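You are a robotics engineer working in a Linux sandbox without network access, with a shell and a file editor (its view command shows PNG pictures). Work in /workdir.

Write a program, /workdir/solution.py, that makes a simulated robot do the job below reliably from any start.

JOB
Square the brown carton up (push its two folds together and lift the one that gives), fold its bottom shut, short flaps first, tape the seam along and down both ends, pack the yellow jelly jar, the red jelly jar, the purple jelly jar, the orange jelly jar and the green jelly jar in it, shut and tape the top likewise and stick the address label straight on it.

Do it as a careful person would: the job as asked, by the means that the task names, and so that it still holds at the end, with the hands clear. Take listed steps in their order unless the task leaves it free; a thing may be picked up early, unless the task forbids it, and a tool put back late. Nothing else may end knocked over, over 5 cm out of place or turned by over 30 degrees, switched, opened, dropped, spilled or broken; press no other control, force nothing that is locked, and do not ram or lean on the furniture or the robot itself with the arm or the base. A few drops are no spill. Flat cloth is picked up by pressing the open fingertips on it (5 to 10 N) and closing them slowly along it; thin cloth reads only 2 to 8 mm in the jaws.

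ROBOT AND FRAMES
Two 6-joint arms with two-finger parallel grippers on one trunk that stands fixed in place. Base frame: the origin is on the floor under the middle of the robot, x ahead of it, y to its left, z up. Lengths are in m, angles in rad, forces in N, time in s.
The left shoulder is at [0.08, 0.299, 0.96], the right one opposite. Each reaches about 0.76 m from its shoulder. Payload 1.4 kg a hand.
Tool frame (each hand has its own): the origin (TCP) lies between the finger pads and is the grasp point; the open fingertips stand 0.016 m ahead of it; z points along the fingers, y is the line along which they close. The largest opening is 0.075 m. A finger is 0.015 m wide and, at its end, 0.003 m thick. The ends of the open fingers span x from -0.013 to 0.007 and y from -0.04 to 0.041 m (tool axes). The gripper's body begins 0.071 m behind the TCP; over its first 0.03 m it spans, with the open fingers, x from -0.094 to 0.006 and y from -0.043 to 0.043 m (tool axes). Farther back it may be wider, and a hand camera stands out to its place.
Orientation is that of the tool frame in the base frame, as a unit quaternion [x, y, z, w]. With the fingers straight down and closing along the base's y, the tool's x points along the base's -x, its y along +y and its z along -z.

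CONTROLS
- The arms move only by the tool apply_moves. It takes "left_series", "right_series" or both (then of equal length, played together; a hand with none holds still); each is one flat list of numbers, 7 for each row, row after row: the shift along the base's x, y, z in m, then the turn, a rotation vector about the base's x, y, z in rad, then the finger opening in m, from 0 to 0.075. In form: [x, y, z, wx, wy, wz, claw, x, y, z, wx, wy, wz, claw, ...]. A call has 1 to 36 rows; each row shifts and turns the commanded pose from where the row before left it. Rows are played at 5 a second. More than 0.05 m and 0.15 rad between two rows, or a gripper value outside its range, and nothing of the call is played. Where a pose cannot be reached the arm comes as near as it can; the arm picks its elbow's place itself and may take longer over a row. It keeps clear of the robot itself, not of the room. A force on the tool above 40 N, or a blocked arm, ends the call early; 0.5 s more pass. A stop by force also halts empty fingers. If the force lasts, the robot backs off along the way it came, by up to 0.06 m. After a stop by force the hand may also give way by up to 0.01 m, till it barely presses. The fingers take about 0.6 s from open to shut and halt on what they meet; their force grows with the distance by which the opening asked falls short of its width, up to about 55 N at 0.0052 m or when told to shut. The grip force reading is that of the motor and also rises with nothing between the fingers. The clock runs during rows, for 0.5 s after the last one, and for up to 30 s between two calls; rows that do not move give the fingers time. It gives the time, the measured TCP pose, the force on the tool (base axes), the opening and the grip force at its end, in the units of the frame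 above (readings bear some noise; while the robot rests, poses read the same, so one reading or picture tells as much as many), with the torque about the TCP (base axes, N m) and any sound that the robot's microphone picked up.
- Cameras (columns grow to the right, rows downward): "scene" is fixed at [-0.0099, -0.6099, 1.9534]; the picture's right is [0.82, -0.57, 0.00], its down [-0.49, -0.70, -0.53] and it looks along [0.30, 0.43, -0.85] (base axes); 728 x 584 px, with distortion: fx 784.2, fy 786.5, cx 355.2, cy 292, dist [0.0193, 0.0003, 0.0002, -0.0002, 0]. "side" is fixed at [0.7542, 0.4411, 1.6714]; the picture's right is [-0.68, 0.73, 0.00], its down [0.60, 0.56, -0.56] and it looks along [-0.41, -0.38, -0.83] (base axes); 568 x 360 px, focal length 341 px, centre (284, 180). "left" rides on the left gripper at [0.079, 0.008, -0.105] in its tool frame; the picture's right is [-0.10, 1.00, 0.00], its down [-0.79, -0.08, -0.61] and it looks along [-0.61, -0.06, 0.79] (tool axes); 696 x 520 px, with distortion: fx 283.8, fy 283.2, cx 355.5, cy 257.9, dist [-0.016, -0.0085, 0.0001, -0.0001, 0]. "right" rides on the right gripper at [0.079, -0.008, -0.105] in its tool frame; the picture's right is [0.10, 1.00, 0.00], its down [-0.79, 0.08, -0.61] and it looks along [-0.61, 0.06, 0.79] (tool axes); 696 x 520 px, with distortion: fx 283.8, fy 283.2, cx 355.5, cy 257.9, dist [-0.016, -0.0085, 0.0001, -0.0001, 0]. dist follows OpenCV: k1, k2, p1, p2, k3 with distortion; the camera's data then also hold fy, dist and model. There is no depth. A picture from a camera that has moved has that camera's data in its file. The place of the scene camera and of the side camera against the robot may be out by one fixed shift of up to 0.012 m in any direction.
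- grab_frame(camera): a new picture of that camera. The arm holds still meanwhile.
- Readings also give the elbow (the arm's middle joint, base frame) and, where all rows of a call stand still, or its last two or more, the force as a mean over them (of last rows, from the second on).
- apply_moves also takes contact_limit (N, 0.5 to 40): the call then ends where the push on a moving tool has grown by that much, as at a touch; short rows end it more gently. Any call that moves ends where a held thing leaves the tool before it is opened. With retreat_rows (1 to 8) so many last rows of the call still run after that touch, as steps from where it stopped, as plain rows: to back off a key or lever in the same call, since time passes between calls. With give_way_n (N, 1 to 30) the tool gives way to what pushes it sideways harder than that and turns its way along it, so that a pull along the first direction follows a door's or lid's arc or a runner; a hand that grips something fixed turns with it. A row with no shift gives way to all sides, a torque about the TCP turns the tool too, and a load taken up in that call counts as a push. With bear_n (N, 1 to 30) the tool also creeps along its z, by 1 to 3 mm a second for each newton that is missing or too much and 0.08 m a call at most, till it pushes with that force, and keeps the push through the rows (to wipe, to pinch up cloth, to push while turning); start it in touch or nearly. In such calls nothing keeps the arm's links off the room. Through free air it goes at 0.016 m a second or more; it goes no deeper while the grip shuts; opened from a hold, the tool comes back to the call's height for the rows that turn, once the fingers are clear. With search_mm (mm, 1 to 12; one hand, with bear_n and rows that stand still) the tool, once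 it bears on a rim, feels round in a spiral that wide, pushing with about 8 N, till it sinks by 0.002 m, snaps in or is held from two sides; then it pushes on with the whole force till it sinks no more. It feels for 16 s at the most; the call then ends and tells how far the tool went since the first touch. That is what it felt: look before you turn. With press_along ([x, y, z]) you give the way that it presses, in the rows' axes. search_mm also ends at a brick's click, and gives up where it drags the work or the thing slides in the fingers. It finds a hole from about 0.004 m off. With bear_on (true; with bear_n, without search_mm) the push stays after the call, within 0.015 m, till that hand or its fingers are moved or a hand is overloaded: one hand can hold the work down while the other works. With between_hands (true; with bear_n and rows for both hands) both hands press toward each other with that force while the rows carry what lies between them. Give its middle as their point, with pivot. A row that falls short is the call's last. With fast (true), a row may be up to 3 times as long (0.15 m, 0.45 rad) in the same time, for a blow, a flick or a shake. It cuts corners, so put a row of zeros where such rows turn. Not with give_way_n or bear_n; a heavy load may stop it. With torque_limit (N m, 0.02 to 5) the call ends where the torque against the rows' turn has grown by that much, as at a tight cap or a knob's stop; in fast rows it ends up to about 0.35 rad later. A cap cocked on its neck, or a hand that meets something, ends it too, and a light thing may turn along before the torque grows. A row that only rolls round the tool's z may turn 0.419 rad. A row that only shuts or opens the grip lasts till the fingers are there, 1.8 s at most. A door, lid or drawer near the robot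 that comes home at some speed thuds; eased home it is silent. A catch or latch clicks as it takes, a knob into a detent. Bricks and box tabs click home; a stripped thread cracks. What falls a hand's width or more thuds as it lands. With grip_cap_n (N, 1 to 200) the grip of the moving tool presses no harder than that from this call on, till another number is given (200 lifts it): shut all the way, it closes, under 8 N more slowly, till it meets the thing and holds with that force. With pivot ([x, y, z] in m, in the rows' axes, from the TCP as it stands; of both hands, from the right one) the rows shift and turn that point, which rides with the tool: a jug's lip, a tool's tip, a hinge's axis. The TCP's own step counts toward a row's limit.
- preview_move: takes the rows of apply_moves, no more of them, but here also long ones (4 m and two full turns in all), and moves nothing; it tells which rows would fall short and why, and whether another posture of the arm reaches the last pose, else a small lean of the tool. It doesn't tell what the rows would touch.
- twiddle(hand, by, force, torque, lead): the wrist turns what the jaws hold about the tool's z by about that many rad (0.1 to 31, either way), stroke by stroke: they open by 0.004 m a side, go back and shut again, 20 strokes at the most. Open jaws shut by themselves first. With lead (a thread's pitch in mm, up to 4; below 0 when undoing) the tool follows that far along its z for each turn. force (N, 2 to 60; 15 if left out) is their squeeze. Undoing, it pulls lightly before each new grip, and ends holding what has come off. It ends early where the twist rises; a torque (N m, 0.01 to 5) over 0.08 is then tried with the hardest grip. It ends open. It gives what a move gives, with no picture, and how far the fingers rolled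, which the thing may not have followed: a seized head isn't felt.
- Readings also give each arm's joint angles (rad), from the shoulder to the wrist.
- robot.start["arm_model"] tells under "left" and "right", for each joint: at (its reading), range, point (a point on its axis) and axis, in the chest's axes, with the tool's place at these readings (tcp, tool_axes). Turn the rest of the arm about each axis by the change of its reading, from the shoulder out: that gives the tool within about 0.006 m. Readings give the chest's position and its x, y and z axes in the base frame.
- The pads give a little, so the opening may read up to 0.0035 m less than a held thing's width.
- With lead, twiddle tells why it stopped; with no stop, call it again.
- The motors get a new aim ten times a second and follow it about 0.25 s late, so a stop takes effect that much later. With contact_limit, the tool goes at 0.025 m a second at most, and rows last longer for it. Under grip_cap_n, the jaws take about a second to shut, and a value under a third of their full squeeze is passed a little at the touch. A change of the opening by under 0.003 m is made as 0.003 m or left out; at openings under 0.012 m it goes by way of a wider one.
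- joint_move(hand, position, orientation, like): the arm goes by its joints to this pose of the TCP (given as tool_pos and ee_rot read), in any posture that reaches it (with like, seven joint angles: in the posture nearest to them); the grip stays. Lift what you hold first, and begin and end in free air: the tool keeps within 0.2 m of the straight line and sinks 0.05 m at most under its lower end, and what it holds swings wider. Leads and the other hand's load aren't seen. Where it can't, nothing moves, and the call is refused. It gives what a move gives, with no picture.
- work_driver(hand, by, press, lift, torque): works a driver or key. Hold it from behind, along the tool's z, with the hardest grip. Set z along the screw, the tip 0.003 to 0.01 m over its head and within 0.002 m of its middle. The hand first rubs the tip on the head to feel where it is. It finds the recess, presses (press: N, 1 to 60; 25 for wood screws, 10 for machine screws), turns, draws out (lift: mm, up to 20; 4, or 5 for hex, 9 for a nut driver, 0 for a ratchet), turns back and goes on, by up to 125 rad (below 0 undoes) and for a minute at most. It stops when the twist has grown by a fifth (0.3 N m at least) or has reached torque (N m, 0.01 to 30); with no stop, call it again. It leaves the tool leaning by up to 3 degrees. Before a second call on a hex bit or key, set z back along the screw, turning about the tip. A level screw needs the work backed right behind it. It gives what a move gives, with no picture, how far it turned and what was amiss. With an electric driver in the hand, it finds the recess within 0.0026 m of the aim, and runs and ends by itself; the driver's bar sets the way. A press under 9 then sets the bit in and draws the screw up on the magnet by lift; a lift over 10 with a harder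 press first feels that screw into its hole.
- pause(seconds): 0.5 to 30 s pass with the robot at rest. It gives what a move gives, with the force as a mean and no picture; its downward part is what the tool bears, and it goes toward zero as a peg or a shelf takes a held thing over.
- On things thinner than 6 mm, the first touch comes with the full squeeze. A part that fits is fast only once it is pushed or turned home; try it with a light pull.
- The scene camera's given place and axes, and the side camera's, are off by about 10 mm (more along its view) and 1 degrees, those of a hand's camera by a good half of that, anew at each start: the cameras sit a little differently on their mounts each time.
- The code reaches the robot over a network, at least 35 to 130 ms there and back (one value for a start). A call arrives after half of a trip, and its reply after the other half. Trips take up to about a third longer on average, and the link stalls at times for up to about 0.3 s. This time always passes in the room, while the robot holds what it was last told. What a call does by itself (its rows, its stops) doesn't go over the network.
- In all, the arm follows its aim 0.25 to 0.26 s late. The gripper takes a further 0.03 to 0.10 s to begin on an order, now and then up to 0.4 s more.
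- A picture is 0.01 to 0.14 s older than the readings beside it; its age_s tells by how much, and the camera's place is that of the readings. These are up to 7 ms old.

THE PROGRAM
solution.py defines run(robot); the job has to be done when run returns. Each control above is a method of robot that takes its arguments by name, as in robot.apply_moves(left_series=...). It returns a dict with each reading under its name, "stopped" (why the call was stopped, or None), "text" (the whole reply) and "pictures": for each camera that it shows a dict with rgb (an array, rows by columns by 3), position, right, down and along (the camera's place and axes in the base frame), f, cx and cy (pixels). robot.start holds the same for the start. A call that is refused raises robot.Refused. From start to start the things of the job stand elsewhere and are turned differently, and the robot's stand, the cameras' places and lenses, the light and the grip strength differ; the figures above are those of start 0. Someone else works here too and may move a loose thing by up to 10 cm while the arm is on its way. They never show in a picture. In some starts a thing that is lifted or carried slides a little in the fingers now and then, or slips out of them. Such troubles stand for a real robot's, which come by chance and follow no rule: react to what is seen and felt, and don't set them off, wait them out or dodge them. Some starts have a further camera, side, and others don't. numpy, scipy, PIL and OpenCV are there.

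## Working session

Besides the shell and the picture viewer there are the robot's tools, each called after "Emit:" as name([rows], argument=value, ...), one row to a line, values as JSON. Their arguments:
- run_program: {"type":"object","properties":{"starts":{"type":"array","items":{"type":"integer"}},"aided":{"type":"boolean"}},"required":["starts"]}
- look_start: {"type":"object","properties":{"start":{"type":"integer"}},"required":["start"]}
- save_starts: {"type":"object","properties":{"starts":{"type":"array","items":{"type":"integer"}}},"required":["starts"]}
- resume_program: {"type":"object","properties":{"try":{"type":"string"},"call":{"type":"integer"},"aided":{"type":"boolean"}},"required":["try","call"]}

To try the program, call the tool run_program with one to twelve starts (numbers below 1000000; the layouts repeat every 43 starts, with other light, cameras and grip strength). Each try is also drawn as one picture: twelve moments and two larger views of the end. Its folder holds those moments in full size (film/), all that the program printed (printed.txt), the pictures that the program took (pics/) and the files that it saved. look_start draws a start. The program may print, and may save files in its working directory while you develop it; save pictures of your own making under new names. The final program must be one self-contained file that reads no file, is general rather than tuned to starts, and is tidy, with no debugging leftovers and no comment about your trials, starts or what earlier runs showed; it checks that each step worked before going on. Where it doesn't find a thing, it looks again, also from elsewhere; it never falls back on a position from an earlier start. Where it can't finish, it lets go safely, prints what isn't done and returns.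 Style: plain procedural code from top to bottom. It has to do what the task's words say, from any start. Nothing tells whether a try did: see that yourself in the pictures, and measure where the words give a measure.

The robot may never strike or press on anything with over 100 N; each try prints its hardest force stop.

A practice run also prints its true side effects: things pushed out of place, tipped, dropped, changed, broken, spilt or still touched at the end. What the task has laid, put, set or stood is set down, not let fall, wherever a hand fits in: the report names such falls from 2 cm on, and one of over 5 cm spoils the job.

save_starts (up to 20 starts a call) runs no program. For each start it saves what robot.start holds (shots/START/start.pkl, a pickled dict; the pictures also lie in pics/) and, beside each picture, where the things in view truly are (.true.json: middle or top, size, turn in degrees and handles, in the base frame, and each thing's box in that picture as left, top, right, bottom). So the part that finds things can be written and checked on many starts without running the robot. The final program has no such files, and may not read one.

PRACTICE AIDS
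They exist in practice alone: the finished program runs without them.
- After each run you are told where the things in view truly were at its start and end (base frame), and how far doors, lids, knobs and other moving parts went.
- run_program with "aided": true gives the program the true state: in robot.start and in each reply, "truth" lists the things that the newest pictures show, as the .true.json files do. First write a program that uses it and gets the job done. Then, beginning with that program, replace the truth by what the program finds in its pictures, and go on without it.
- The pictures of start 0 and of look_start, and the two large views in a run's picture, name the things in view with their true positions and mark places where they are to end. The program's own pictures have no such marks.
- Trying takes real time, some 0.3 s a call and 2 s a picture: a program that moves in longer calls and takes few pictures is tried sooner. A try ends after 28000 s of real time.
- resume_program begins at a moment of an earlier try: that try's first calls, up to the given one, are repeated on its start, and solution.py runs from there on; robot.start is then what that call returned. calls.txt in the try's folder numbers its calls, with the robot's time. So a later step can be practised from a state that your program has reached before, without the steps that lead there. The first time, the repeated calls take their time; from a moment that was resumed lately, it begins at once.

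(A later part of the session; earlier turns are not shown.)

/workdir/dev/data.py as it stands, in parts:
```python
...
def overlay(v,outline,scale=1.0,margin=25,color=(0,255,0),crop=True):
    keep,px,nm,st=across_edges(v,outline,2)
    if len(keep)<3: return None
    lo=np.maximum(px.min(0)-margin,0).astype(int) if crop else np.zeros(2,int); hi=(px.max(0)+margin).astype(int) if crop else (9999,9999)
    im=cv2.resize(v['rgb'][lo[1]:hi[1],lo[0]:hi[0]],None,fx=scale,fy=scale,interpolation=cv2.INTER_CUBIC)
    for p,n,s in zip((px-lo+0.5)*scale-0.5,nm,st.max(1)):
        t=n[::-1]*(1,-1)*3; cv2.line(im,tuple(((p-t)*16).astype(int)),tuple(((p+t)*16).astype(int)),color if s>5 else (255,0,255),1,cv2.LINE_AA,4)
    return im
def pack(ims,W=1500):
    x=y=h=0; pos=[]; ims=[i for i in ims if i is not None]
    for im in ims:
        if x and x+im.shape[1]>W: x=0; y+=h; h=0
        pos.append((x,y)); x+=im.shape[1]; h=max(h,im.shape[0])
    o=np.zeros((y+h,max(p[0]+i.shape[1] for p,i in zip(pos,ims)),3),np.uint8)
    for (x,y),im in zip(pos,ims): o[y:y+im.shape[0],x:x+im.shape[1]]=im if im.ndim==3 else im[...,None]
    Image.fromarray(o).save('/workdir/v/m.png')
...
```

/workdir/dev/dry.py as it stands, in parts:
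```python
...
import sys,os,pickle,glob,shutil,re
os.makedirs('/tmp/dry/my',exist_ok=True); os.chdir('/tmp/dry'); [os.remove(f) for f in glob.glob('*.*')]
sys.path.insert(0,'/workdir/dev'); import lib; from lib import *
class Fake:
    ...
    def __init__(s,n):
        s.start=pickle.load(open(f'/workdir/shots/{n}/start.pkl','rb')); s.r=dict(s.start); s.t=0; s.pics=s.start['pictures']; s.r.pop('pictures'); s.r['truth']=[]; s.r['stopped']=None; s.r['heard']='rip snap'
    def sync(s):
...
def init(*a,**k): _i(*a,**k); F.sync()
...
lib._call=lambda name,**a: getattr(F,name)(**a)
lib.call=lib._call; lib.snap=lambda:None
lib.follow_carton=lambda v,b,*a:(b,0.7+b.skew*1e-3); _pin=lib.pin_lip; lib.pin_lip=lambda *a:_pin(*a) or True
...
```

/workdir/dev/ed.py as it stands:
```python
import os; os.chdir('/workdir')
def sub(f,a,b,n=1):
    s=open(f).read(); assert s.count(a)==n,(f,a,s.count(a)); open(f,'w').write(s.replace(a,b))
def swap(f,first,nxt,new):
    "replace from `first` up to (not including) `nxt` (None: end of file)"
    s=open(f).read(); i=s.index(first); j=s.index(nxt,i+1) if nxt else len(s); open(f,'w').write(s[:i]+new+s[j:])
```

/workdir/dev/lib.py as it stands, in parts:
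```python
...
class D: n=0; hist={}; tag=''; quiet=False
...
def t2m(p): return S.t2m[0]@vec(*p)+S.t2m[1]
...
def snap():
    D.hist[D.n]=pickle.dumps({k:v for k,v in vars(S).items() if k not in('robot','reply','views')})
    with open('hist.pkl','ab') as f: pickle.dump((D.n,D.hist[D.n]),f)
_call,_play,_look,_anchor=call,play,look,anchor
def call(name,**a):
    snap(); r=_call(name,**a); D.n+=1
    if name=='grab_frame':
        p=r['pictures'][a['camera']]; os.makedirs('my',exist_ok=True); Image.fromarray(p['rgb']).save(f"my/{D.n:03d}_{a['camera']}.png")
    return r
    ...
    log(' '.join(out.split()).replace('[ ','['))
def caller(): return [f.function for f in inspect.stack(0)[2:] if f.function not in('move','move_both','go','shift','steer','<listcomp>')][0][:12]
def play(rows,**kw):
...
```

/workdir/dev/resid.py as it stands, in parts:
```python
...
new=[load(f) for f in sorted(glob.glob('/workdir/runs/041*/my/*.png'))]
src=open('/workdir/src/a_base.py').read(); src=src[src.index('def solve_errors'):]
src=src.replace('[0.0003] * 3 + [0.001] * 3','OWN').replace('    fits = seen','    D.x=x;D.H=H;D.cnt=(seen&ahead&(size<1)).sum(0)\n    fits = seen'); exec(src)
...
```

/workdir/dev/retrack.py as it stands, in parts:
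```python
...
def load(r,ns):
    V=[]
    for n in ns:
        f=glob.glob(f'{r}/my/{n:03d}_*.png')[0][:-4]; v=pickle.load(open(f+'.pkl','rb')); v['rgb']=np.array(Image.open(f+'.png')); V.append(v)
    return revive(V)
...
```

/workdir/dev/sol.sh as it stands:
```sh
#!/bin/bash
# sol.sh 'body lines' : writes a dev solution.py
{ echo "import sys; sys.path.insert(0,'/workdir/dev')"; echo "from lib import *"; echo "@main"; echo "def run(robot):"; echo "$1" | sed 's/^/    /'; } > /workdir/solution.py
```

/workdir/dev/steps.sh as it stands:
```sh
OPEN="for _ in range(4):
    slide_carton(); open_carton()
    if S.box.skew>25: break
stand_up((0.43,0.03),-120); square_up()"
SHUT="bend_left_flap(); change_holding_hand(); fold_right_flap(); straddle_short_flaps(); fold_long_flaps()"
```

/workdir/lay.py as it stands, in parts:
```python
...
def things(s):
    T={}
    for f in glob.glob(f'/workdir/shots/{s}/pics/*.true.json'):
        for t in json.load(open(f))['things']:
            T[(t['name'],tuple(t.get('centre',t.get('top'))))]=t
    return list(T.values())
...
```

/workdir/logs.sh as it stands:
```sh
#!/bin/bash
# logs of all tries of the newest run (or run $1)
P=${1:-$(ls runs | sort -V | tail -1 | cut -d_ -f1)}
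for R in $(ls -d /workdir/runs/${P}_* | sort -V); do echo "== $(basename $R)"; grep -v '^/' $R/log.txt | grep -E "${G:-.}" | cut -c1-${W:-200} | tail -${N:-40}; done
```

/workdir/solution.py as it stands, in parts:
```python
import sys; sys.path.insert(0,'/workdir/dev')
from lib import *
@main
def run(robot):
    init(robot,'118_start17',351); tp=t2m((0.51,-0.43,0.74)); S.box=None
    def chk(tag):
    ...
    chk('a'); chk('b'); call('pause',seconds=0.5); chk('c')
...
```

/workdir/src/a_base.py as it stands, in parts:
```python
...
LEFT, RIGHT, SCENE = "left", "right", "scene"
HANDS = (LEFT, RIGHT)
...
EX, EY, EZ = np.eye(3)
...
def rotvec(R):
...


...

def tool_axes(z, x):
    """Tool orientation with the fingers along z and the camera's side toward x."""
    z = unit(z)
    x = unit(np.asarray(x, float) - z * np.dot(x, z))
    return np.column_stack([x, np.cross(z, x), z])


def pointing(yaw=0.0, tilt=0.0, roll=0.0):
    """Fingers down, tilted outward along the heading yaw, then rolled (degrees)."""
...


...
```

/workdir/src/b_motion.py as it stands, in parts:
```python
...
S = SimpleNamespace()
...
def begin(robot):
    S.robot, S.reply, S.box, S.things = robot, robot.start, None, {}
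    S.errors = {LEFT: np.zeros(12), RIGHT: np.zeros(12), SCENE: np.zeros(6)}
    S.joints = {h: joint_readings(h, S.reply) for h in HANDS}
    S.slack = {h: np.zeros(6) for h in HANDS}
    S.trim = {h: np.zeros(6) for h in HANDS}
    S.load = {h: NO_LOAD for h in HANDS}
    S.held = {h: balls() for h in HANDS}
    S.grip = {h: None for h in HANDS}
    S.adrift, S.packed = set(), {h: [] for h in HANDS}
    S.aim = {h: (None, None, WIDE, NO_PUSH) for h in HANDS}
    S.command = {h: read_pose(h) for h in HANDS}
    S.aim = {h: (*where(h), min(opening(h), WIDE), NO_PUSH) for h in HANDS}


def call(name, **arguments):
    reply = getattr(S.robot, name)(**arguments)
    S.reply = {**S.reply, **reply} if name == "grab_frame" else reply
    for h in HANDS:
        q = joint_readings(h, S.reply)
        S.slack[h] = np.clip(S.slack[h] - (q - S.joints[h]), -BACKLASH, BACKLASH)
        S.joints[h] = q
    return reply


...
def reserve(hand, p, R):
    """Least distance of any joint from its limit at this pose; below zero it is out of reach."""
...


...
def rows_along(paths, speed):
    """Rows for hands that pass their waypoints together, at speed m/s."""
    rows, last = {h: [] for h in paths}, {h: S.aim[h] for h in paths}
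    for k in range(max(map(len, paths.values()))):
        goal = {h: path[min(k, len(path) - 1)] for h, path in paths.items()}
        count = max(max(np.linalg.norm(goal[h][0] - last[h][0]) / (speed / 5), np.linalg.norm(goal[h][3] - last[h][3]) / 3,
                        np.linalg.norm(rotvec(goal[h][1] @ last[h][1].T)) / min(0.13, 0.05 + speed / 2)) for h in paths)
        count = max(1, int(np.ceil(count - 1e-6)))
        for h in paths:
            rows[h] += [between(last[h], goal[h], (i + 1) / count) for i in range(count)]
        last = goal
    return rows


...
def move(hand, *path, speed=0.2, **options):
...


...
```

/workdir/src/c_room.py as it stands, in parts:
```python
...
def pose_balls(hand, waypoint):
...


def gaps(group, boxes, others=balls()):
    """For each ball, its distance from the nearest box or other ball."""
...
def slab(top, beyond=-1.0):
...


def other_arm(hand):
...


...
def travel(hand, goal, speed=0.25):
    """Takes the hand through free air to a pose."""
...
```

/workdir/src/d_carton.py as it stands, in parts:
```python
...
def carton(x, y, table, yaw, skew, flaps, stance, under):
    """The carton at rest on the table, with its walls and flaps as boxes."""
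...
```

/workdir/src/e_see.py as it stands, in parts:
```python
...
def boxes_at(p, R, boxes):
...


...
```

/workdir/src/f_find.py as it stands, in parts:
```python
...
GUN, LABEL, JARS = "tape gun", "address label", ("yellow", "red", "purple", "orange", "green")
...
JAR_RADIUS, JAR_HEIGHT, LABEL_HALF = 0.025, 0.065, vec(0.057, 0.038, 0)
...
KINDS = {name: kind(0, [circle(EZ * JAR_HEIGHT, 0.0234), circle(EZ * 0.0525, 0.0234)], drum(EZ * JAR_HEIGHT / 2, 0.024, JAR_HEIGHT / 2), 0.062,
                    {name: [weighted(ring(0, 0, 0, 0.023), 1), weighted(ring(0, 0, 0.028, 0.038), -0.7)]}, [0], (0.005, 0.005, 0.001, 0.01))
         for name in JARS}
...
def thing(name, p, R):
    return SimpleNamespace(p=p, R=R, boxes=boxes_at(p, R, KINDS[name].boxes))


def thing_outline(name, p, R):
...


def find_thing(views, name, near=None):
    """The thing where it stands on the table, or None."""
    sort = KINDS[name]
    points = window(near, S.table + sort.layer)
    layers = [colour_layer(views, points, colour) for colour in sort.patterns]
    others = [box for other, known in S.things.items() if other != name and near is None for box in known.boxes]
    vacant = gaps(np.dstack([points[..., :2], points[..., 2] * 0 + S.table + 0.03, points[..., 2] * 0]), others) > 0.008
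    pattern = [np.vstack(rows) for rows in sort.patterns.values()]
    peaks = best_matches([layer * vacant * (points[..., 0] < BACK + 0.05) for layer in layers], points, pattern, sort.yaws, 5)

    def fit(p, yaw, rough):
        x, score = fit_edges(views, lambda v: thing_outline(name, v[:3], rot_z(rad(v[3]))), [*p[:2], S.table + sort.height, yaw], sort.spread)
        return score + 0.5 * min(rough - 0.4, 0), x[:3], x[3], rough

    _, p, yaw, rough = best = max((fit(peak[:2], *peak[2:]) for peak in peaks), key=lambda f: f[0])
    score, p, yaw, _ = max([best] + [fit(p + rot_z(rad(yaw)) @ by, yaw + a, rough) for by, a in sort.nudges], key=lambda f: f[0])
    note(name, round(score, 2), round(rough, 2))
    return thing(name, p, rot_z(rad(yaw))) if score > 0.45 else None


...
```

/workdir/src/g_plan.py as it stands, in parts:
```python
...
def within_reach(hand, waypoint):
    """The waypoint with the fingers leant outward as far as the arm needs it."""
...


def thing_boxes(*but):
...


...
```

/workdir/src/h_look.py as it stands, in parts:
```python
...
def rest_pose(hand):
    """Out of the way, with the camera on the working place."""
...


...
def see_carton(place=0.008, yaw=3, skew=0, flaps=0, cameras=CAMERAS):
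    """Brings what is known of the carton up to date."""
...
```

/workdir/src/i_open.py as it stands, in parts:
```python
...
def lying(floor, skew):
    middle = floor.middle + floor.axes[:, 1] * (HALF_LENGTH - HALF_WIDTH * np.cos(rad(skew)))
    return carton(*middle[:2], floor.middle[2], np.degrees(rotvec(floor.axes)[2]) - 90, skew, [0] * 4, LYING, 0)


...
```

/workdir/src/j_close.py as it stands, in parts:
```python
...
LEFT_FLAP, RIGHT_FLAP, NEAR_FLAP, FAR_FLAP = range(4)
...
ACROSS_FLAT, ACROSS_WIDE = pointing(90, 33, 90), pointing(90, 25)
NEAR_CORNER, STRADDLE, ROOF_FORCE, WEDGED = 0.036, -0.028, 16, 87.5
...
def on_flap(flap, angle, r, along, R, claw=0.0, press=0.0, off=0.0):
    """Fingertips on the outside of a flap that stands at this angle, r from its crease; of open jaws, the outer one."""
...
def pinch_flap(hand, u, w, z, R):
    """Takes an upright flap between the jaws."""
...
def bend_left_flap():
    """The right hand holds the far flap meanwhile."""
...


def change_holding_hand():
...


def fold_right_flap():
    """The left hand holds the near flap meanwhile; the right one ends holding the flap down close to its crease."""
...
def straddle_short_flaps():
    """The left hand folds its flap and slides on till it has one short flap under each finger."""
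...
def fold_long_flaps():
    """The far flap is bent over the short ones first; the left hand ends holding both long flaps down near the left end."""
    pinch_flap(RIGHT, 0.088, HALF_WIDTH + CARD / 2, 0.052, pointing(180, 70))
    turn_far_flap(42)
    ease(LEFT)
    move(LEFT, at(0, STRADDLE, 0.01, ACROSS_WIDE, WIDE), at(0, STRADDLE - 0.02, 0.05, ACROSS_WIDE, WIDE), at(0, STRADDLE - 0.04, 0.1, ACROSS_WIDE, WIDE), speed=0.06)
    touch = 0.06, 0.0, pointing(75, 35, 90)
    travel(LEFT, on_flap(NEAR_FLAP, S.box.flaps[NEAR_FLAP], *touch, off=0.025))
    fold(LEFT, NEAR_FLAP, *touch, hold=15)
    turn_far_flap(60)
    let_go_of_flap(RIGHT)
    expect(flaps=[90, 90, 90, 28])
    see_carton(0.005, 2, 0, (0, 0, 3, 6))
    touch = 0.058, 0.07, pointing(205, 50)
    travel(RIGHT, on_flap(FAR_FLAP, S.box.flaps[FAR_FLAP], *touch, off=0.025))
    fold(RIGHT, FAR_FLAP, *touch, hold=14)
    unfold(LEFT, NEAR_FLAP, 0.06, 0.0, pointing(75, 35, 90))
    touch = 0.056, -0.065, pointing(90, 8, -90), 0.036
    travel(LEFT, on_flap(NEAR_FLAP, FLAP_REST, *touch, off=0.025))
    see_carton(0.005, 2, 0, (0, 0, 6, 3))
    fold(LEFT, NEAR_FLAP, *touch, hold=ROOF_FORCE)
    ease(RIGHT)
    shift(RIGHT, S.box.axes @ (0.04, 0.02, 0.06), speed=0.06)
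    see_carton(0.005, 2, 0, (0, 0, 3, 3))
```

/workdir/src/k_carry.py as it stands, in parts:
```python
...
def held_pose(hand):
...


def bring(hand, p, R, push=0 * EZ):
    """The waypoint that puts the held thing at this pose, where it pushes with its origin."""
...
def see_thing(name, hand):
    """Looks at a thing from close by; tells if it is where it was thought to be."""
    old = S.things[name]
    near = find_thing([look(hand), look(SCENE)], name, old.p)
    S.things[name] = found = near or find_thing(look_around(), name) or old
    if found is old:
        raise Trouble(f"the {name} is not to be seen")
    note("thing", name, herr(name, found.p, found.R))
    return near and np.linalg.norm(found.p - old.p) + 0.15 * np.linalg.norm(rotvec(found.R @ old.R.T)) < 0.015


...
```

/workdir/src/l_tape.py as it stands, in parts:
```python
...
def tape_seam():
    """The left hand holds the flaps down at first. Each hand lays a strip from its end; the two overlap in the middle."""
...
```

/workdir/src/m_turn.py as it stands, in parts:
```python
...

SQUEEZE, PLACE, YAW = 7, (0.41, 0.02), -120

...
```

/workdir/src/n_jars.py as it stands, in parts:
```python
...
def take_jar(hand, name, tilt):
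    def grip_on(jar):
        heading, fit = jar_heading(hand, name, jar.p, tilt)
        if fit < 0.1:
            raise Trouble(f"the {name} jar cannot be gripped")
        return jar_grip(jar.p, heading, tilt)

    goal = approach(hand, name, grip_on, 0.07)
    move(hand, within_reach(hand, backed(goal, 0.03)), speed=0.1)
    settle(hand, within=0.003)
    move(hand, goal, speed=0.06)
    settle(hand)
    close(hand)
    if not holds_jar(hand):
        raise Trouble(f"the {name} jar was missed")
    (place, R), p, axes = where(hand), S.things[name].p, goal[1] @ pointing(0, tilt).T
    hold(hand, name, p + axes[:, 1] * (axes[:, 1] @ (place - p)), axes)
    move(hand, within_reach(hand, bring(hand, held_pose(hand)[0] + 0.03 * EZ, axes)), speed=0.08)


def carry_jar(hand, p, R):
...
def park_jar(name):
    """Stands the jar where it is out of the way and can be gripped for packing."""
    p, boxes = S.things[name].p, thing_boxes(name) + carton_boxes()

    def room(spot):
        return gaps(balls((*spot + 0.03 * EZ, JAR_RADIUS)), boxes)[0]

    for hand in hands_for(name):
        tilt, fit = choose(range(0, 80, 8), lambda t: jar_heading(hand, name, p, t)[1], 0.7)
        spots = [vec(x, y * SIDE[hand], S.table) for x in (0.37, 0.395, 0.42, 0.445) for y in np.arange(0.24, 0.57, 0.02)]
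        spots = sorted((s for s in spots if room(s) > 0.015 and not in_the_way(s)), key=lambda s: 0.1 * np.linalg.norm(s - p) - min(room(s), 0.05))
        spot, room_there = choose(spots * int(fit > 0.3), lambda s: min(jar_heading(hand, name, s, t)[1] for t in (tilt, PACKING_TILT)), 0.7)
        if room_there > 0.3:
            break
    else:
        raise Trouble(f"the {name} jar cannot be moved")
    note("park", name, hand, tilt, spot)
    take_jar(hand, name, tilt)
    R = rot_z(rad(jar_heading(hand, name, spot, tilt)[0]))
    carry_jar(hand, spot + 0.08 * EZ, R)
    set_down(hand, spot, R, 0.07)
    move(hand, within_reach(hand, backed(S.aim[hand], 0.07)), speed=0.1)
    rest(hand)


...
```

```bash
cd /workdir && cat > dev/t.py <<'E'
import sys; sys.path.insert(0,'/workdir/dev')
from retrack import *; from data import overlay,pack
class F: start=pickle.load(open('/workdir/shots/17/start.pkl','rb'))
os.chdir('/tmp/dry'); init(F,'119_start17',363); S.box=None
V=load('/workdir/runs/119_start17',[363]); tp=t2m((0.51,-0.43,0.74)); import lib; lib.note=print
find_thing(V,'orange',tp)
pack([overlay(V[0],thing_outline('orange',tp,np.eye(3)),1,120),V[0]['free'][::2,::2].astype(np.uint8)*255])
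E
python3 dev/t.py; sed -n 76,174p src/e_see.py
```

```text
orange 0.28 0.4

def drum(middle, radius, half_height):
    """Boxes that fill an upright cylinder."""
    return [(middle, rot_z(a), vec(0.92 * radius, 0.38 * radius, half_height)) for a in np.arange(4) * np.pi / 4]


def outline_at(p, R, edges, boxes):
    return np.vstack([e[0] for e in edges]) @ R.T + p, np.vstack([e[1] for e in edges]) @ R.T, boxes_at(p, R, boxes)


def boxes_at(p, R, boxes):
    return [(p + R @ middle, R @ axes, half) for middle, axes, half in boxes]


def hidden(points, eye, boxes):
    out = np.zeros(len(points), bool)
    for middle, axes, half in boxes:
        start, way = (points - middle) @ axes, (eye - points) @ axes + 1e-9
        a, b = (0.0003 - half - start) / way, (half - 0.0003 - start) / way
        out |= np.maximum(np.minimum(a, b).max(1), 0) < np.minimum(np.maximum(a, b).min(1), 1)
    return out


def across_edges(view, outline, reach):
    """The outline's visible points: which they are, their pixels, the normals there, and how much edge lies along these."""
    points, ways, boxes = outline
    pixels, shown = project(view, points)
    along = project(view, points + 0.001 * ways)[0] - pixels
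    length = np.linalg.norm(along, axis=1, keepdims=True)
    keep = np.flatnonzero(shown & (length[:, 0] > 0.15) & ~hidden(points, view["place"], boxes))
    along = along[keep] / length[keep]
    normal = along[:, ::-1] * (1, -1)
    if not len(keep):
        return keep, pixels[keep], normal, np.zeros((0, 2 * reach + 1))
    line = pixels[keep, None] + np.arange(-reach - 1, reach + 2)[:, None] * normal[:, None]
    colours = np.array([sample(view["smooth"], line + t * along[:, None]) for t in (-4, -2, 0, 2, 4)])
    steps = colours[:, :, 2:] - colours[:, :, :-2]
    strength = np.maximum(np.linalg.norm(steps.mean(0), axis=2) - np.linalg.norm(steps.std(0), axis=2), 0)
    index = np.clip(line[:, 1:-1], 0, np.array(view["free"].shape[::-1]) - 1).astype(int)
    return keep, pixels[keep], normal, strength * view["free"][index[..., 1], index[..., 0]]


def support(views, outline, tolerance=1.5):
    """Which points lie on an edge in the pictures (0 to 1), summed over the views, and in how many they are visible."""
    found, visible = np.zeros((2, len(outline[0])))
    reach = int(2 * tolerance) + 1
    for view in views:
        keep, _, _, strength = across_edges(view, outline, reach + 1)
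        found[keep] += (edge_peaks(strength) * np.exp(-0.5 * (np.arange(-reach, reach + 1) / tolerance) ** 2)).max(1, initial=0)
        visible[keep] += 1
    return found, visible


def edge_peaks(strength):
    inner = strength[:, 1:-1]
    return inner ** 2 / (inner ** 2 + 36) * (inner >= np.maximum(strength[:, :-2], strength[:, 2:]))


def agreement(views, outline, tolerance=1.5):
    found, visible = support(views, outline, tolerance)
    return found.sum() / (visible.sum() + 5)


def fit_edges(views, shape, x, spread, scales=(4, 3, 3, 2, 1.5, 1.2)):
    """Tunes the numbers x, each about as far as its spread, till shape(x) lies on the pictures' edges."""
    x0, spread = np.array(x, float), np.array(spread, float)
    z = np.zeros(len(x0))
    for scale in scales:
        outline = shape(x0 + z * spread)
        moved = np.array([shape(x0 + (z + 0.01 * d) * spread)[0] for d in np.eye(len(z))])
        reach = int(2.5 * scale) + 1
        offsets, slopes, peaks = np.arange(-reach, reach + 1), [], []
        for view in views:
            keep, pixels, normal, strength = across_edges(view, outline, reach + 1)
            slopes.append(np.einsum("kni,ni->nk", project(view, moved[:, keep])[0] - pixels, normal) / 0.01)
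            peaks.append(edge_peaks(strength))
        slopes, peaks, change = np.vstack(slopes), np.vstack(peaks), np.zeros(len(z))
        for _ in range(4):
            weight = peaks * np.exp(-0.5 * ((offsets - (slopes @ change)[:, None]) / scale) ** 2)
            weight /= (weight.sum(1, keepdims=True) + 0.25) * (scale + 2) ** 2
            change = np.linalg.solve(slopes.T @ (slopes * weight.sum(1, keepdims=True)) + np.eye(len(z)), slopes.T @ (weight @ offsets) - z)
        z += change
    return x0 + z * spread, agreement(views, shape(x0 + z * spread))


def best_matches(layers, points, pattern, yaws, count):
    """Slides and turns a pattern (for each top-down layer, rows of x, y and weight); gives x, y, yaw and score of its best places."""
    step = points[1, 0, 0] - points[0, 0, 0]
    size = int(max(np.hypot(*rows[:, :2].T).max() for rows in pattern) / step) + 2
    best, best_yaw = np.full((2, *points.shape[:2]), -1.0)
    for yaw in yaws:
        score = 0
        for layer, rows in zip(layers, pattern):
            kernel = np.zeros((2 * size + 1, 2 * size + 1), np.float32)
            np.add.at(kernel, tuple(np.round(rows[:, :2] @ rot_z(rad(yaw))[:2, :2].T / step).astype(int).T + size), rows[:, 2])
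            score = score + cv2.filter2D(layer.astype(np.float32), -1, kernel, borderType=cv2.BORDER_CONSTANT)
        best_yaw[score > best], best = yaw, np.maximum(best, score)
    peaks = np.dstack([points[..., :2], best_yaw, best])[best == ndimage.maximum_filter(best, 7)]
    return peaks[np.argsort(-peaks[:, 3])[:count]]
```

View /workdir/v/m.png

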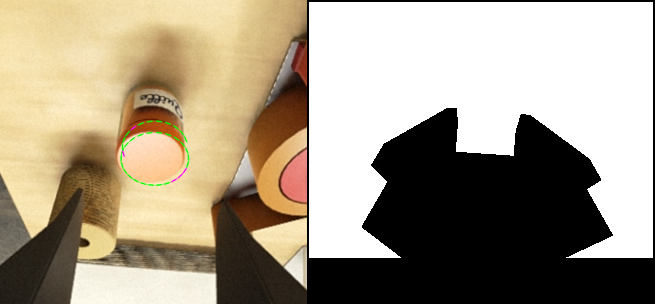

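```bash
cd /workdir && python3 - <<'E'
import sys; sys.path.insert(0,'dev')
from ed import *
sub('src/f_find.py','''def find_thing(views, name, near=None):
    """The thing where it stands on the table, or None."""
    sort = KINDS[name]
''','''def find_thing(views, name, last=None):
    """The thing where it stands on the table, or None; glare may hide its colour, so its last place is tried by its edges too."""
    sort, near = KINDS[name], last and last.p
''')
sub('src/f_find.py','''    def fit(p, yaw, rough):
''','''    if last:
        peaks = [*peaks, (*last.p[:2], yaw_of(last.R), 0.35)]

    def fit(p, yaw, rough):
''')
sub('src/f_find.py','''sort.yaws, 5)

    if last''','''sort.yaws, 5)
    if last''')
sub('src/f_find.py','''    return SimpleNamespace(p=p, R=R, boxes=boxes_at(p, R, KINDS[name].boxes))''','''    overhang = [(0 * EZ, np.eye(3), LABEL_HALF + 0.003)] * (name == LABEL)
    return SimpleNamespace(p=p, R=R, boxes=boxes_at(p, R, KINDS[name].boxes + overhang))''')
sub('src/a_base.py','''def tool_axes(''','''def yaw_of(R):
    return np.degrees(np.arctan2(R[1, 0], R[0, 0]))


def tool_axes(''')
sub('src/i_open.py','np.degrees(rotvec(floor.axes)[2]) - 90','yaw_of(floor.axes) - 90')
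sub('src/k_carry.py','name, old.p)','name, old)')
sub('src/b_motion.py','''    reply = getattr(S.robot, name)(**arguments)
''','''    if name == "grab_frame" and S.swaying:
        call("pause", seconds=0.5)
    reply, S.swaying = getattr(S.robot, name)(**arguments), name in ("apply_moves", "joint_move")
''')
sub('src/b_motion.py',"S.adrift, S.packed = set(), {h: [] for h in HANDS}","S.adrift, S.swaying, S.packed = set(), False, {h: [] for h in HANDS}")
sub('src/n_jars.py',"    move(hand, within_reach(hand, bring(hand, held_pose(hand)[0] + 0.03 * EZ, axes)), speed=0.08)","    move(hand, *[within_reach(hand, bring(hand, held_pose(hand)[0] + z * EZ, axes)) for z in (0.02, 0.06, 0.1)], speed=0.12)")
sub('src/n_jars.py',"""    carry_jar(hand, spot + 0.08 * EZ, R)
""","""    carry_jar(hand, spot + 0.1 * EZ, R)
""")
# dev: the pause must be counted as its own call
sub('dev/lib.py',"    snap(); r=_call(name,**a); D.n+=1","    if name=='grab_frame' and S.swaying: call('pause',seconds=0.5)\n    snap(); r=_call(name,**a); D.n+=1")
E
grep -n "def call" -A6 dev/lib.py | head -8; sed -i 's/^lib.call=lib._call; /lib.call=lib._call; lib.S.swaying=False; /' dev/dry.py
cat >> dev/steps.sh <<'E'
TOP="pinch_flap(RIGHT, 0.025, HALF_WIDTH + CARD / 2, FLAP - 0.017, pointing(180, 40)); travel(LEFT, on_flap(LEFT_FLAP, 0, 0.06, HALF_WIDTH - NEAR_CORNER, ACROSS_FLAT, off=0.03)); see_carton(0.005,2)"
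E
. dev/steps.sh; dev/sol.sh "init(robot,'118_start17',325)
for n in JARS[2:]: pack_jar(n)
$TOP; $SHUT; tape_seam()"; python3 dev/dry.py; tail -n +1 /tmp/dry/log.txt | grep -c . ; python3 dev/post.py 118_start17 324 327 | cut -c1-60
```

```text
43:def call(name,**a):
44-    if name=='grab_frame' and S.swaying: call('pause',seconds=0.5)
45-    snap(); r=_call(name,**a); D.n+=1
46-    if name=='grab_frame':
47-        p=r['pictures'][a['camera']]; os.makedirs('my',exist_ok=True); Image.fromarray(p['rgb']).save(f"my/{D.n:03d}_{a['camera']}.png")
48-    return r
49-def show(hs,tag=''):
--
  !reserve right -0.0 [ 0.67  0.59  2.77 -1.54  0.02 -1.01]
  !reserve right -0.0 [ 0.67  0.59  2.77 -1.54  0.02 -1.01]
  !reserve right -0.0 [ 0.67  0.59  2.77 -1.54  0.02 -1.01]
  !reserve right -0.18 [ 0.65  0.55  2.99 -1.72  0.04 -1.02]
FAIL Trouble('reach') play:63 < move_both:154 < move:158 < go:162 < shift:166 < let_go_of_flap:94 < fold_long_flaps:158 < run:7 < run:123
end 325 183
travel.l[r0.06 ] take_jar.l[r0.13 ] close.l[B-15] pack_jar.l[r0.11 ] set_down.l[B-14] travel.r[r0.06 ] take_jar.r[r0.09 ] close.r[r0.12 B-15] pack_jar.r[r0.09 ] set_down.r[B-15] fold.r[r0.08 ] ease.r[r-0.00 ] let_go_of_flap.r[r-0.00 ] turn_far_flap.r[r-0.00 ]
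23
324 set_down L[81 -13 -50] e[0 1 2] r0 F[0 1 1] o56 R[323 44
325 pack_jar L[66 -7 86] e[4 0 -7] r1 F[0 -1 -1] o56 | err[1
326 travel L[-154 -231 150] e[0 2 0] r0 F[-1 2 2] o75 | err[
327 travel L[-380 -197 13] e[2 4 0] r1 F[4 -3 -2] o70 | err[
```

```bash
cd /workdir && cat > dev/quick.py <<'E'
"teleporting stand-in: checks only the waypoints. quick(body) -> {function.hand: [reserve, robot gap, table gap, things gap]}"
import sys,os; os.makedirs('/tmp/dry/my',exist_ok=True); os.chdir('/tmp/dry')
sys.path.insert(0,'/workdir/dev'); import lib; from lib import *
class F: start=pickle.load(open('/workdir/shots/17/start.pkl','rb'))
W={}
def record(h,w):
    f=sys._getframe(2)
    while f.f_code.co_name in('move','move_both','go','shift','<listcomp>','together','ease','close','roll','fold','unfold','set_down','let_go_of_flap','pinch_flap'): f=f.f_back
    g=pose_balls(h,w); m=W.setdefault(f.f_code.co_name[:14]+'.'+h[0],[9]*4)
    for j,x in enumerate((reserve(h,*w[:2]),gaps(g,ROBOT_BOXES).min(),gaps(g,[slab(S.table)]).min(),gaps(g,thing_boxes(*S.ignore)).min())): m[j]=min(m[j],x)
def move_both(paths,speed=0,**k):
    for h,p in paths.items():
        for w in p:
            if w is not S.aim[h]: record(h,w)
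            S.aim[h]=w
def travel(h,w,**k): move_both({h:[w]})
no=lambda *a,**k:None
for k,v in dict(move_both=move_both,travel=travel,where=lambda h:S.aim[h][:2],settle=no,see_carton=no,note=no,holds=lambda *a:True,see_thing=lambda *a:True,look=no,
                follow_carton=lambda v,b,*a:(b,0.7+b.skew*1e-3),tsum=no,herr=no,terr=no).items(): setattr(lib,k,v)
_pin=lib.pin_lip; lib.pin_lip=lambda *a:_pin(*a) or True
_where=where
def reset(table=0.734):
    lib.where=_where; begin(F); lib.where=lambda h:S.aim[h][:2]; S.table=table; S.reply=dict(S.reply,heard='rip snap'); S.ignore=(); W.clear()
    S.aim={h:rest_pose(h) for h in HANDS}
def report(r=0.05,R=-0.01,T=0.0,B=0.003):
    return ' '.join(f"{f}[{'r%.2f '%m[0]*int(m[0]<r)}{'R%.0f '%(m[1]*1e3)*int(m[1]<R)}{'T%.0f '%(m[2]*1e3)*int(m[2]<T)}{'B%.0f'%(m[3]*1e3)*int(m[3]<B)}]".replace(' ]',']') for f,m in W.items() if m[0]<r or m[1]<R or m[2]<T or m[3]<B)
def run(code): exec(code,vars(lib))
SHUT="bend_left_flap(); change_holding_hand(); fold_right_flap(); straddle_short_flaps(); fold_long_flaps()"
E
cat > dev/t.py <<'E'
from quick import *
TOP="pinch_flap(RIGHT, 0.025, HALF_WIDTH + CARD / 2, FLAP - 0.017, pointing(180, 40)); travel(LEFT, on_flap(LEFT_FLAP, 0, 0.06, HALF_WIDTH - NEAR_CORNER, ACROSS_FLAT, off=0.03))"
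for under in (0,90):
  for x,y,yaw in ((0.43,0.03,-120),(0.41,0.02,-120),(0.45,0.03,-120),(0.43,0.0,-120),(0.43,-0.03,-120),(0.43,0.03,-110),(0.43,0.03,-130),(0.45,0.06,-120)):
    reset(); S.box=carton(x,y,S.table,yaw,90,[0]*4,STANDING,under); S.things[GUN]=thing(GUN,vec(0.64,-0.32,0.763),np.eye(3)); S.ignore=(GUN,)
    run(TOP); run(SHUT); run('tape_seam()'); print(under,x,y,yaw,report())
E
python3 dev/t.py
```

```text
0 0.43 0.03 -120 put_gun_back.r[T-1]
0 0.41 0.02 -120 put_gun_back.r[T-1]
0 0.45 0.03 -120 lift_off.l[r0.05] put_gun_back.r[T-1]
0 0.43 0.0 -120 lift_off.l[r0.04] put_gun_back.r[T-1]
0 0.43 -0.03 -120 lift_off.l[r-0.11] put_gun_back.r[T-1]
0 0.43 0.03 -110 travel.r[r-0.07] hover.r[r-0.04] tape_end_wall.r[r-0.01] begin_strip.r[r0.00] put_gun_back.r[T-1]
0 0.43 0.03 -130 travel.r[r0.01 R-26] hover.r[R-19] tape_end_wall.r[R-11] begin_strip.r[r0.05] end_strip.r[r0.04] put_gun_back.r[T-1]
0 0.45 0.06 -120 put_gun_back.r[T-1]
90 0.43 0.03 -120 fold_long_flap.r[r-0.18] turn_far_flap.r[r-0.03] put_gun_back.r[T-1]
90 0.41 0.02 -120 fold_long_flap.r[r-0.29] turn_far_flap.r[r-0.11] put_gun_back.r[T-1]
90 0.45 0.03 -120 fold_long_flap.r[r-0.11] turn_far_flap.r[r0.03] put_gun_back.r[T-1]
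90 0.43 0.0 -120 fold_long_flap.r[r-0.25] turn_far_flap.r[r-0.08] put_gun_back.r[T-1]
90 0.43 -0.03 -120 fold_long_flap.r[r-0.30] turn_far_flap.r[r-0.13] put_gun_back.r[T-1]
90 0.43 0.03 -110 travel.r[r-0.07] fold_long_flap.r[r-0.06] turn_far_flap.r[r0.04] hover.r[r-0.04] tape_end_wall.r[r-0.01] begin_strip.r[r0.00] put_gun_back.r[T-1]
90 0.43 0.03 -130 travel.r[r0.04 R-26] fold_long_flap.r[r-0.16] turn_far_flap.r[r-0.02] hover.r[R-19] tape_end_wall.r[R-11] put_gun_back.r[T-1]
90 0.45 0.06 -120 fold_long_flap.r[r-0.04] put_gun_back.r[T-1]
```

```bash
cd /workdir && python3 - <<'E'
import sys; sys.path.insert(0,'dev')
from ed import *
sub('dev/quick.py',"[9]*4)","[9]*5)")
sub('dev/quick.py',"gaps(g,thing_boxes(*S.ignore)).min())","gaps(g,thing_boxes(*S.ignore)).min(),gaps(g,[],other_arm(h)).min())")
sub('dev/quick.py',"T=0.0,B=0.003)","T=-0.002,B=0.003,O=-0.003)")
sub('dev/quick.py',"{'B%.0f'%(m[3]*1e3)*int(m[3]<B)}]","{'B%.0f '%(m[3]*1e3)*int(m[3]<B)}{'O%.0f'%(m[4]*1e3)*int(m[4]<O and f[:5]!='hand_')}]")
sub('dev/quick.py',"or m[3]<B)","or m[3]<B or m[4]<O and f[:5]!='hand_')")
sub('src/j_close.py',"0.052, pointing(180, 70))","0.052, pointing(180, S.tt))")
E
cat > dev/t.py <<'E'
from quick import *
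TOP="pinch_flap(RIGHT, 0.025, HALF_WIDTH + CARD / 2, FLAP - 0.017, pointing(180, 40)); travel(LEFT, on_flap(LEFT_FLAP, 0, 0.06, HALF_WIDTH - NEAR_CORNER, ACROSS_FLAT, off=0.03))"
for under,x,y,yaw,tt in ((0,0.43,0.03,-120,70),(90,0.42,0.03,-120,60),(90,0.42,0.03,-120,54),(90,0.41,0.02,-120,54),(90,0.41,-0.02,-120,54),(90,0.41,0.02,-120,48),(90,0.41,0.02,-115,54),(90,0.41,0.02,-125,54),(90,0.39,0.0,-120,48)):
    reset(); S.box=carton(x,y,S.table,yaw,90,[0]*4,STANDING,under); S.things[GUN]=thing(GUN,vec(0.64,-0.32,0.763),np.eye(3)); S.ignore=(GUN,); S.tt=tt
    run(TOP); run(SHUT); run('tape_seam()'); print(under,x,y,yaw,tt,report())
E
python3 dev/t.py
```

```text
0 0.43 0.03 -120 70 end_strip.r[O-3]
90 0.42 0.03 -120 60 end_strip.r[O-3]
90 0.42 0.03 -120 54 fold_long_flap.l[O-3] end_strip.r[O-3]
90 0.41 0.02 -120 54 fold_long_flap.l[O-3] end_strip.r[O-3]
90 0.41 -0.02 -120 54 travel.r[r0.04] fold_long_flap.r[r0.04] fold_long_flap.l[O-3] end_strip.r[O-3]
90 0.41 0.02 -120 48 turn_far_flap.r[O-6] fold_long_flap.l[O-10] end_strip.r[O-3]
90 0.41 0.02 -115 54 fold_long_flap.l[O-3] end_strip.r[O-3]
90 0.41 0.02 -125 54 travel.r[r-0.00 R-34] fold_right_fla.r[r0.04] fold_long_flap.l[O-3] hover.r[R-29] tape_end_wall.r[R-22] begin_strip.r[R-17] end_strip.r[O-3]
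90 0.39 0.0 -120 48 travel.r[r-0.03] fold_right_fla.r[r0.00] turn_far_flap.r[O-6] fold_long_flap.l[O-10] begin_strip.r[R-10] run_along.r[R-10] end_strip.r[O-3]
```

```bash
cd /workdir && python3 - <<'E'
import sys; sys.path.insert(0,'dev')
from ed import *
sub('src/j_close.py',"pointing(180, S.tt))","pointing(180, 70 if S.box.under < 45 else 57))")
sub('src/m_turn.py',"(0.41, 0.02), -120","(0.415, 0.025), -118")
E
. dev/steps.sh; dev/sol.sh "init(robot,'118_start17',326)
for n in JARS[2:]: pack_jar(n)
$TOP; $SHUT; tape_seam()"; python3 dev/dry.py
```

```text
end 326 360
travel.l[r0.11 ] take_jar.l[r0.13 ] close.l[O-17 B-15] pack_jar.l[r0.11 ] set_down.l[B-14] travel.r[r0.06 R-1 ] take_jar.r[r0.09 ] close.r[r0.12 O-17 B-15] pack_jar.r[r0.09 ] set_down.r[B-15] fold.r[r0.08 ] let_go_of_flap.r[r0.14 ] fold_long_flaps.l[O-4 ] hover.r[R-4 ] tape_end_wall.r[R-6 ] roll.r[R-6 O-5 ] roll.l[O-5 ] hand_over.l[O-17 ] hand_over.r[O-17 ]
```

Emit:
resume_program(try="runs/118_start17", call=326, aided=true)

```text
start 17: the program ran to its end; ended at 1139 s after 292 calls; force stops 0; side effects: none; picture: runs/120_start17/film.png
truly, at the start (base frame, m): brown carton middle [0.445, 0.085, 0.742], turned -90.0 degrees; jelly jar middle [0.331, 0.439, 0.772], turned 65.0 degrees; brown carton inside top [0.4, 0.085, 0.818], turned -90.0 degrees; jelly jar middle [0.409, 0.342, 0.772], turned -115.0 degrees; jelly jar middle [0.426, 0.441, 0.772], turned -154.0 degrees; jelly jar middle [0.51, -0.43, 0.772], turned -110.0 degrees; jelly jar middle [0.369, -0.496, 0.772], turned 27.0 degrees; address label middle [0.54, 0.305, 0.815], turned -90.0 degrees; red tape gun middle [0.489, -0.303, 0.769], turned 5.0 degrees; parcel twine middle [0.61, -0.49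, 0.778], turned -90.0 degrees; brown carton right bottom flap middle [0.36, -0.1, 0.744], turned to -0.0 degrees (shut 90.0, open 0.0); gift tag box middle [0.57, 0.535, 0.755], turned -82.0 degrees; brown carton right wall middle [0.445, -0.1, 0.744], turned to 2.0 degrees (shut 90.0, open 0.0); brown carton back bottom flap middle [0.356, -0.065, 0.751], turned to 0.0 degrees (shut 90.0, open 0.0); brown carton back wall middle [0.445, -0.065, 0.751], turned to 178.0 degrees (shut 90.0, open 0.0); label feeder middle [0.566, 0.305, 0.777], turned -90.0 degrees
truly, at the end (base frame, m): brown carton middle [0.468, -0.029, 0.792], turned -123.0 degrees; jelly jar middle [0.434, 0.082, 0.78], turned -84.0 degrees; jelly jar middle [0.352, -0.047, 0.78], turned -64.0 degrees; jelly jar middle [0.388, 0.019, 0.776], turned 62.0 degrees; jelly jar middle [0.416, -0.046, 0.78], turned -47.0 degrees; jelly jar middle [0.457, 0.022, 0.779], turned -154.0 degrees; address label middle [0.54, 0.305, 0.815], turned -90.0 degrees; red tape gun middle [0.482, -0.304, 0.769], turned 7.0 degrees; brown carton right wall middle [0.343, -0.083, 0.792], turned to 88.8 degrees (shut 90.0, open 0.0); parcel twine middle [0.61, -0.49, 0.778], turned -90.0 degrees; brown carton right top flap middle [0.363, -0.051, 0.839], turned to 90.0 degrees (shut 90.0, open 0.0); brown carton right bottom flap middle [0.363, -0.051, 0.745], turned to 89.7 degrees (shut 90.0, open 0.0); brown carton back top flap middle [0.37, 0.03, 0.843], turned to 90.3 degrees (shut 90.0, open 0.0); brown carton front top flap middle [0.436, -0.009, 0.843], turned to 90.3 degrees (shut 90.0, open 0.0); brown carton front bottom flap middle [0.436, -0.009, 0.742], turned to 90.0 degrees (shut 90.0, open 0.0);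 brown carton back bottom flap middle [0.37, 0.03, 0.742], turned to 90.0 degrees (shut 90.0, open 0.0)
truly, parts that move: brown carton right bottom flap turns from 90 (shut) to 0 (open) degrees: -0 at the start, -0 to 90 on the way, 89.7 at the end; brown carton right wall turns from 90 (shut) to 0 (open) degrees: 2 at the start, 2 to 89 on the way, 88.8 at the end; brown carton back bottom flap turns from 90 (shut) to 0 (open) degrees: 0 at the start, 0 to 90.2 on the way, 90 at the end; brown carton back wall turns from 90 (shut) to 0 (open) degrees: 178 at the start, 91 to 178 on the way, 91.2 at the end; brown carton left top flap turns from 90 (shut) to 0 (open) degrees: -0.5 at the start, -0.5 to 104.6 on the way, 90 at the end; brown carton right top flap turns from 90 (shut) to 0 (open) degrees: 0.6 at the start, 0.5 to 109.7 on the way, 90 at the end; brown carton left wall turns from 90 (shut) to 0 (open) degrees: 89 at the start, 88.8 to 89 on the way, 88.8 at the end; brown carton front top flap turns from 90 (shut) to 0 (open) degrees: 0.5 at the start, -21.9 to 90.3 on the way, 90.3 at the end
```

```bash
cd /workdir && N=70 W=150 ./logs.sh | grep -v ": in \|orange 0\|green 0\|purple 0"
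```

```text
== 120_start17
330: thing purple [-1 1 2]
342: see 0.49 (0.408,0.022) t0 y-121 s90 [0 0 0 0] | err[4 -2 3] y-0.9 s-1 t90 fb90 ft-4 rw89
349: down [-0.4 0.494 -0.557] [-3.5 4. -1.9] [3 0 0]
356: thing orange [5 -4 1]
368: see 0.55 (0.412,0.024) t-0 y-120 s90 [0 0 0 0] | err[1 1 3] y0.1 s-1 t90 fb90 ft-4 rb90 rw89
374: down [ 0.7 0.6 -4.4] [0.5 0.9 2.5] [-2 0 3]
381: thing green [0 -3 2]
391: see 0.55 (0.412,0.023) t-0 y-120 s90 [0 0 0 0] | err[1 1 3] y0.1 s-1 t90 ft-4 lb90 rw89
401: down [ 0.7 -1.2 -2.4] [1.8 2.3 1.1] [-3 0 1]
413: see 0.53 (0.412,0.025) t-0 y-120 s90 [0 0 0 0] | err[0 0 3] y0.6 s-1 t90 fb90 lb90 rb90 rw89
418: fold 0 [-54. 34.9 -15.7] bb90 fb90 lb90 lt105
424: see 0.52 (0.411,0.023) t-0 y-120 s90 [51 2 1 3] | err[2 1 3] y0.6 s-1 t90 fb90 lt53 rb90 rw89
435: see 0.50 (0.412,0.025) t-0 y-119 s90 [47 -1 -5 -2] | err[-1 0 3] y0.8 s-1 t90 bb90 bt-8 ft-5 lb90 lt53 rw89
441: fold 1 [ 56. -37.9 -16.8] bb90 bt-8 fb90 ft-5 lt53 rb90 rt110 rw89
447: fold 1 [ 73.4 6.2 -11.2] bb90 bt-8 fb90 ft-5 lt53 rb90 rt110 rw89
455: see 0.61 (0.412,0.023) t-0 y-120 s90 [ 49 109 -1 -5] | err[1 1 3] y0.4 s-2 t90 bb90 fb90 ft-5 lt53 rb90 rt110 rw89
460: fold 0 [-17.9 -27.2 4. ] bb90 ft-5 lt94 rb90 rt110 rw89
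473: see 0.64 (0.411,0.022) t-0 y-120 s90 [101 98 0 -6] | err[3 1 3] y-0.2 s-2 t90 bb90 fb90 ft-5 lb90 lt102 rt95 rw89
492: fold 2 [ 3.6 -24.1 1.7] bb90 bt90 fb90 ft48 lt90 rb90 rt90 rw89
501: see 0.56 (0.411,0.022) t-0 y-120 s90 [90 90 93 32] | err[3 0 3] y1.3 s-2 t90 bb90 bt90 fb90 ft33 lt90 rt90 rw89
511: fold 3 [69.1 17.8 5. ] bb90 bt90 ft90 lt90 rb90 rt90 rw89
518: see 0.54 (0.411,0.022) t-0 y-119 s90 [90 90 54 94] | err[3 0 3] y1.8 s-2 t90 bt53 fb90 ft90 lt90 rb90 rt90 rw89
524: fold 2 [-64.9 -2.9 3.4] bb90 bt90 ft90 lt90 rb90 rt90 rw89
530: see 0.55 (0.411,0.023) t-0 y-119 s90 [90 90 93 89] | err[2 0 3] y1.8 s-2 t90 bb90 bt90 fb90 ft85 lt90 rt90 rw89
534: tape gun 0.7 0.74
534: thing tape gun h[0 -5 -1]r[-1 -1 -1]
546: see 0.62 (0.411,0.024) t-0 y-119 s90 [90 90 93 89] | err[2 0 3] y2.2 s-2 t90 bb90 bt90 fb90 ft85 lt90 rt90
550: roll [125. -0. -46.] h[3 -4 -1]r[2 -1 0] err[2 0 3] y2.2 s-2 t90
551: roll [126. -6. -37.] h[5 -1 0]r[6 2 3] err[2 0 3] y2.2 s-2 t90 rip
552: roll [126. -2. -6.] h[3 -4 -2]r[2 -4 1] err[2 0 3] y2.2 s-2 t90 rip
553: roll [84. -2. 18.] h[1 -4 -2]r[2 -3 -4] err[2 0 3] y2.2 s-2 t90
554: roll [98. 4. 14.] h[-2 -3 -3]r[-4 4 -6] err[2 0 3] y2.2 s-2 t90 rip
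555: roll [82. 4. 13.] h[-3 -3 -4]r[-3 4 -8] err[2 0 3] y2.2 s-2 t90 rip
556: roll [60. 3. 13.] h[-3 -3 -4]r[-2 4 -9] err[2 0 3] y2.2 s-2 t90 rip
557: roll [39. 4. 14.] h[-2 -2 -5]r[-4 2 -7] err[2 0 3] y2.2 s-2 t90 rip
558: roll [17. 4. 14.] h[-3 -3 -4]r[-2 2 -7] err[2 0 3] y2.2 s-2 t90 rip
559: roll [14. -0. 23.] h[1 -3 -2]r[1 1 -1] err[2 0 3] y2.2 s-2 t90
560: roll [ 62. -0. 116.] h[2 -4 -4]r[2 0 -4] err[2 0 3] y2.2 s-2 t90 snap
581: see 0.71 (0.412,0.020) t-0 y-120 s90 [90 90 93 89] | err[5 2 3] y1.1 s-2 t90 bb90 bt90 ft90 lt90 rb90 rt90 rw89
588: roll [-128. 3. -41.] h[2 -2 4]r[2 -6 -6] err[5 2 3] y1.1 s-2 t90
589: roll [-126. 1. -33.] h[3 -2 5]r[4 -3 -7] err[5 2 3] y1.1 s-2 t90 rip
590: roll [-125. 1. -4.] h[3 -3 6]r[4 -5 -6] err[5 2 3] y1.1 s-2 t90 rip
591: roll [-95. 2. 14.] h[3 -2 6]r[4 -5 -6] err[5 2 3] y1.1 s-2 t90
592: roll [-96. 1. 13.] h[2 -2 5]r[3 -2 -5] err[5 2 3] y1.1 s-2 t90 rip
593: roll [-87. 6. 13.] h[3 -2 6]r[1 -3 -7] err[5 2 3] y1.1 s-2 t90 rip
598: roll [-47. 6. 14.] h[2 -2 5]r[1 -5 -6] err[5 2 3] y1.1 s-2 t90 rip
599: roll [-3. 5. 13.] h[1 -2 5]r[2 -2 -6] err[5 2 3] y1.1 s-2 t90 rip, rip
600: roll [39. 4. 13.] h[2 -2 5]r[3 -3 -8] err[5 2 3] y1.1 s-2 t90 rip
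601: roll [50. -2. 30.] h[2 -2 4]r[3 -6 -7] err[5 2 3] y1.1 s-2 t90
602: roll [ 2. -0. 120.] h[2 -2 6]r[3 -3 -7] err[5 2 3] y1.1 s-2 t90 snap
616: down [-0.4 0. -1.1] [-2.2 -0.3 -0.4] h[0 -3 2]r[ 0 -2 -16]
end 618 1139
```

```bash
cd /workdir && ls src
tail -n +4 runs/120_start17/solution.py | cut -c1-150; sed -n 1,40p src/m_turn.py | head -8
```

```text
a_base.py
b_motion.py
c_room.py
d_carton.py
e_see.py
f_find.py
g_plan.py
h_look.py
i_open.py
j_close.py
k_carry.py
l_tape.py
m_turn.py
n_jars.py
def run(robot):
    init(robot,'118_start17',326)
    for n in JARS[2:]: pack_jar(n)
    pinch_flap(RIGHT, 0.025, HALF_WIDTH + CARD / 2, FLAP - 0.017, pointing(180, 40)); travel(LEFT, on_flap(LEFT_FLAP, 0, 0.06, HALF_WIDTH - NEAR_CORNE


# ---------------------------------------------------------------- turning the carton over

SQUEEZE, PLACE, YAW = 7, (0.415, 0.025), -118


def squeezing(centre, axes, gap=0.0, press=0.0):
```

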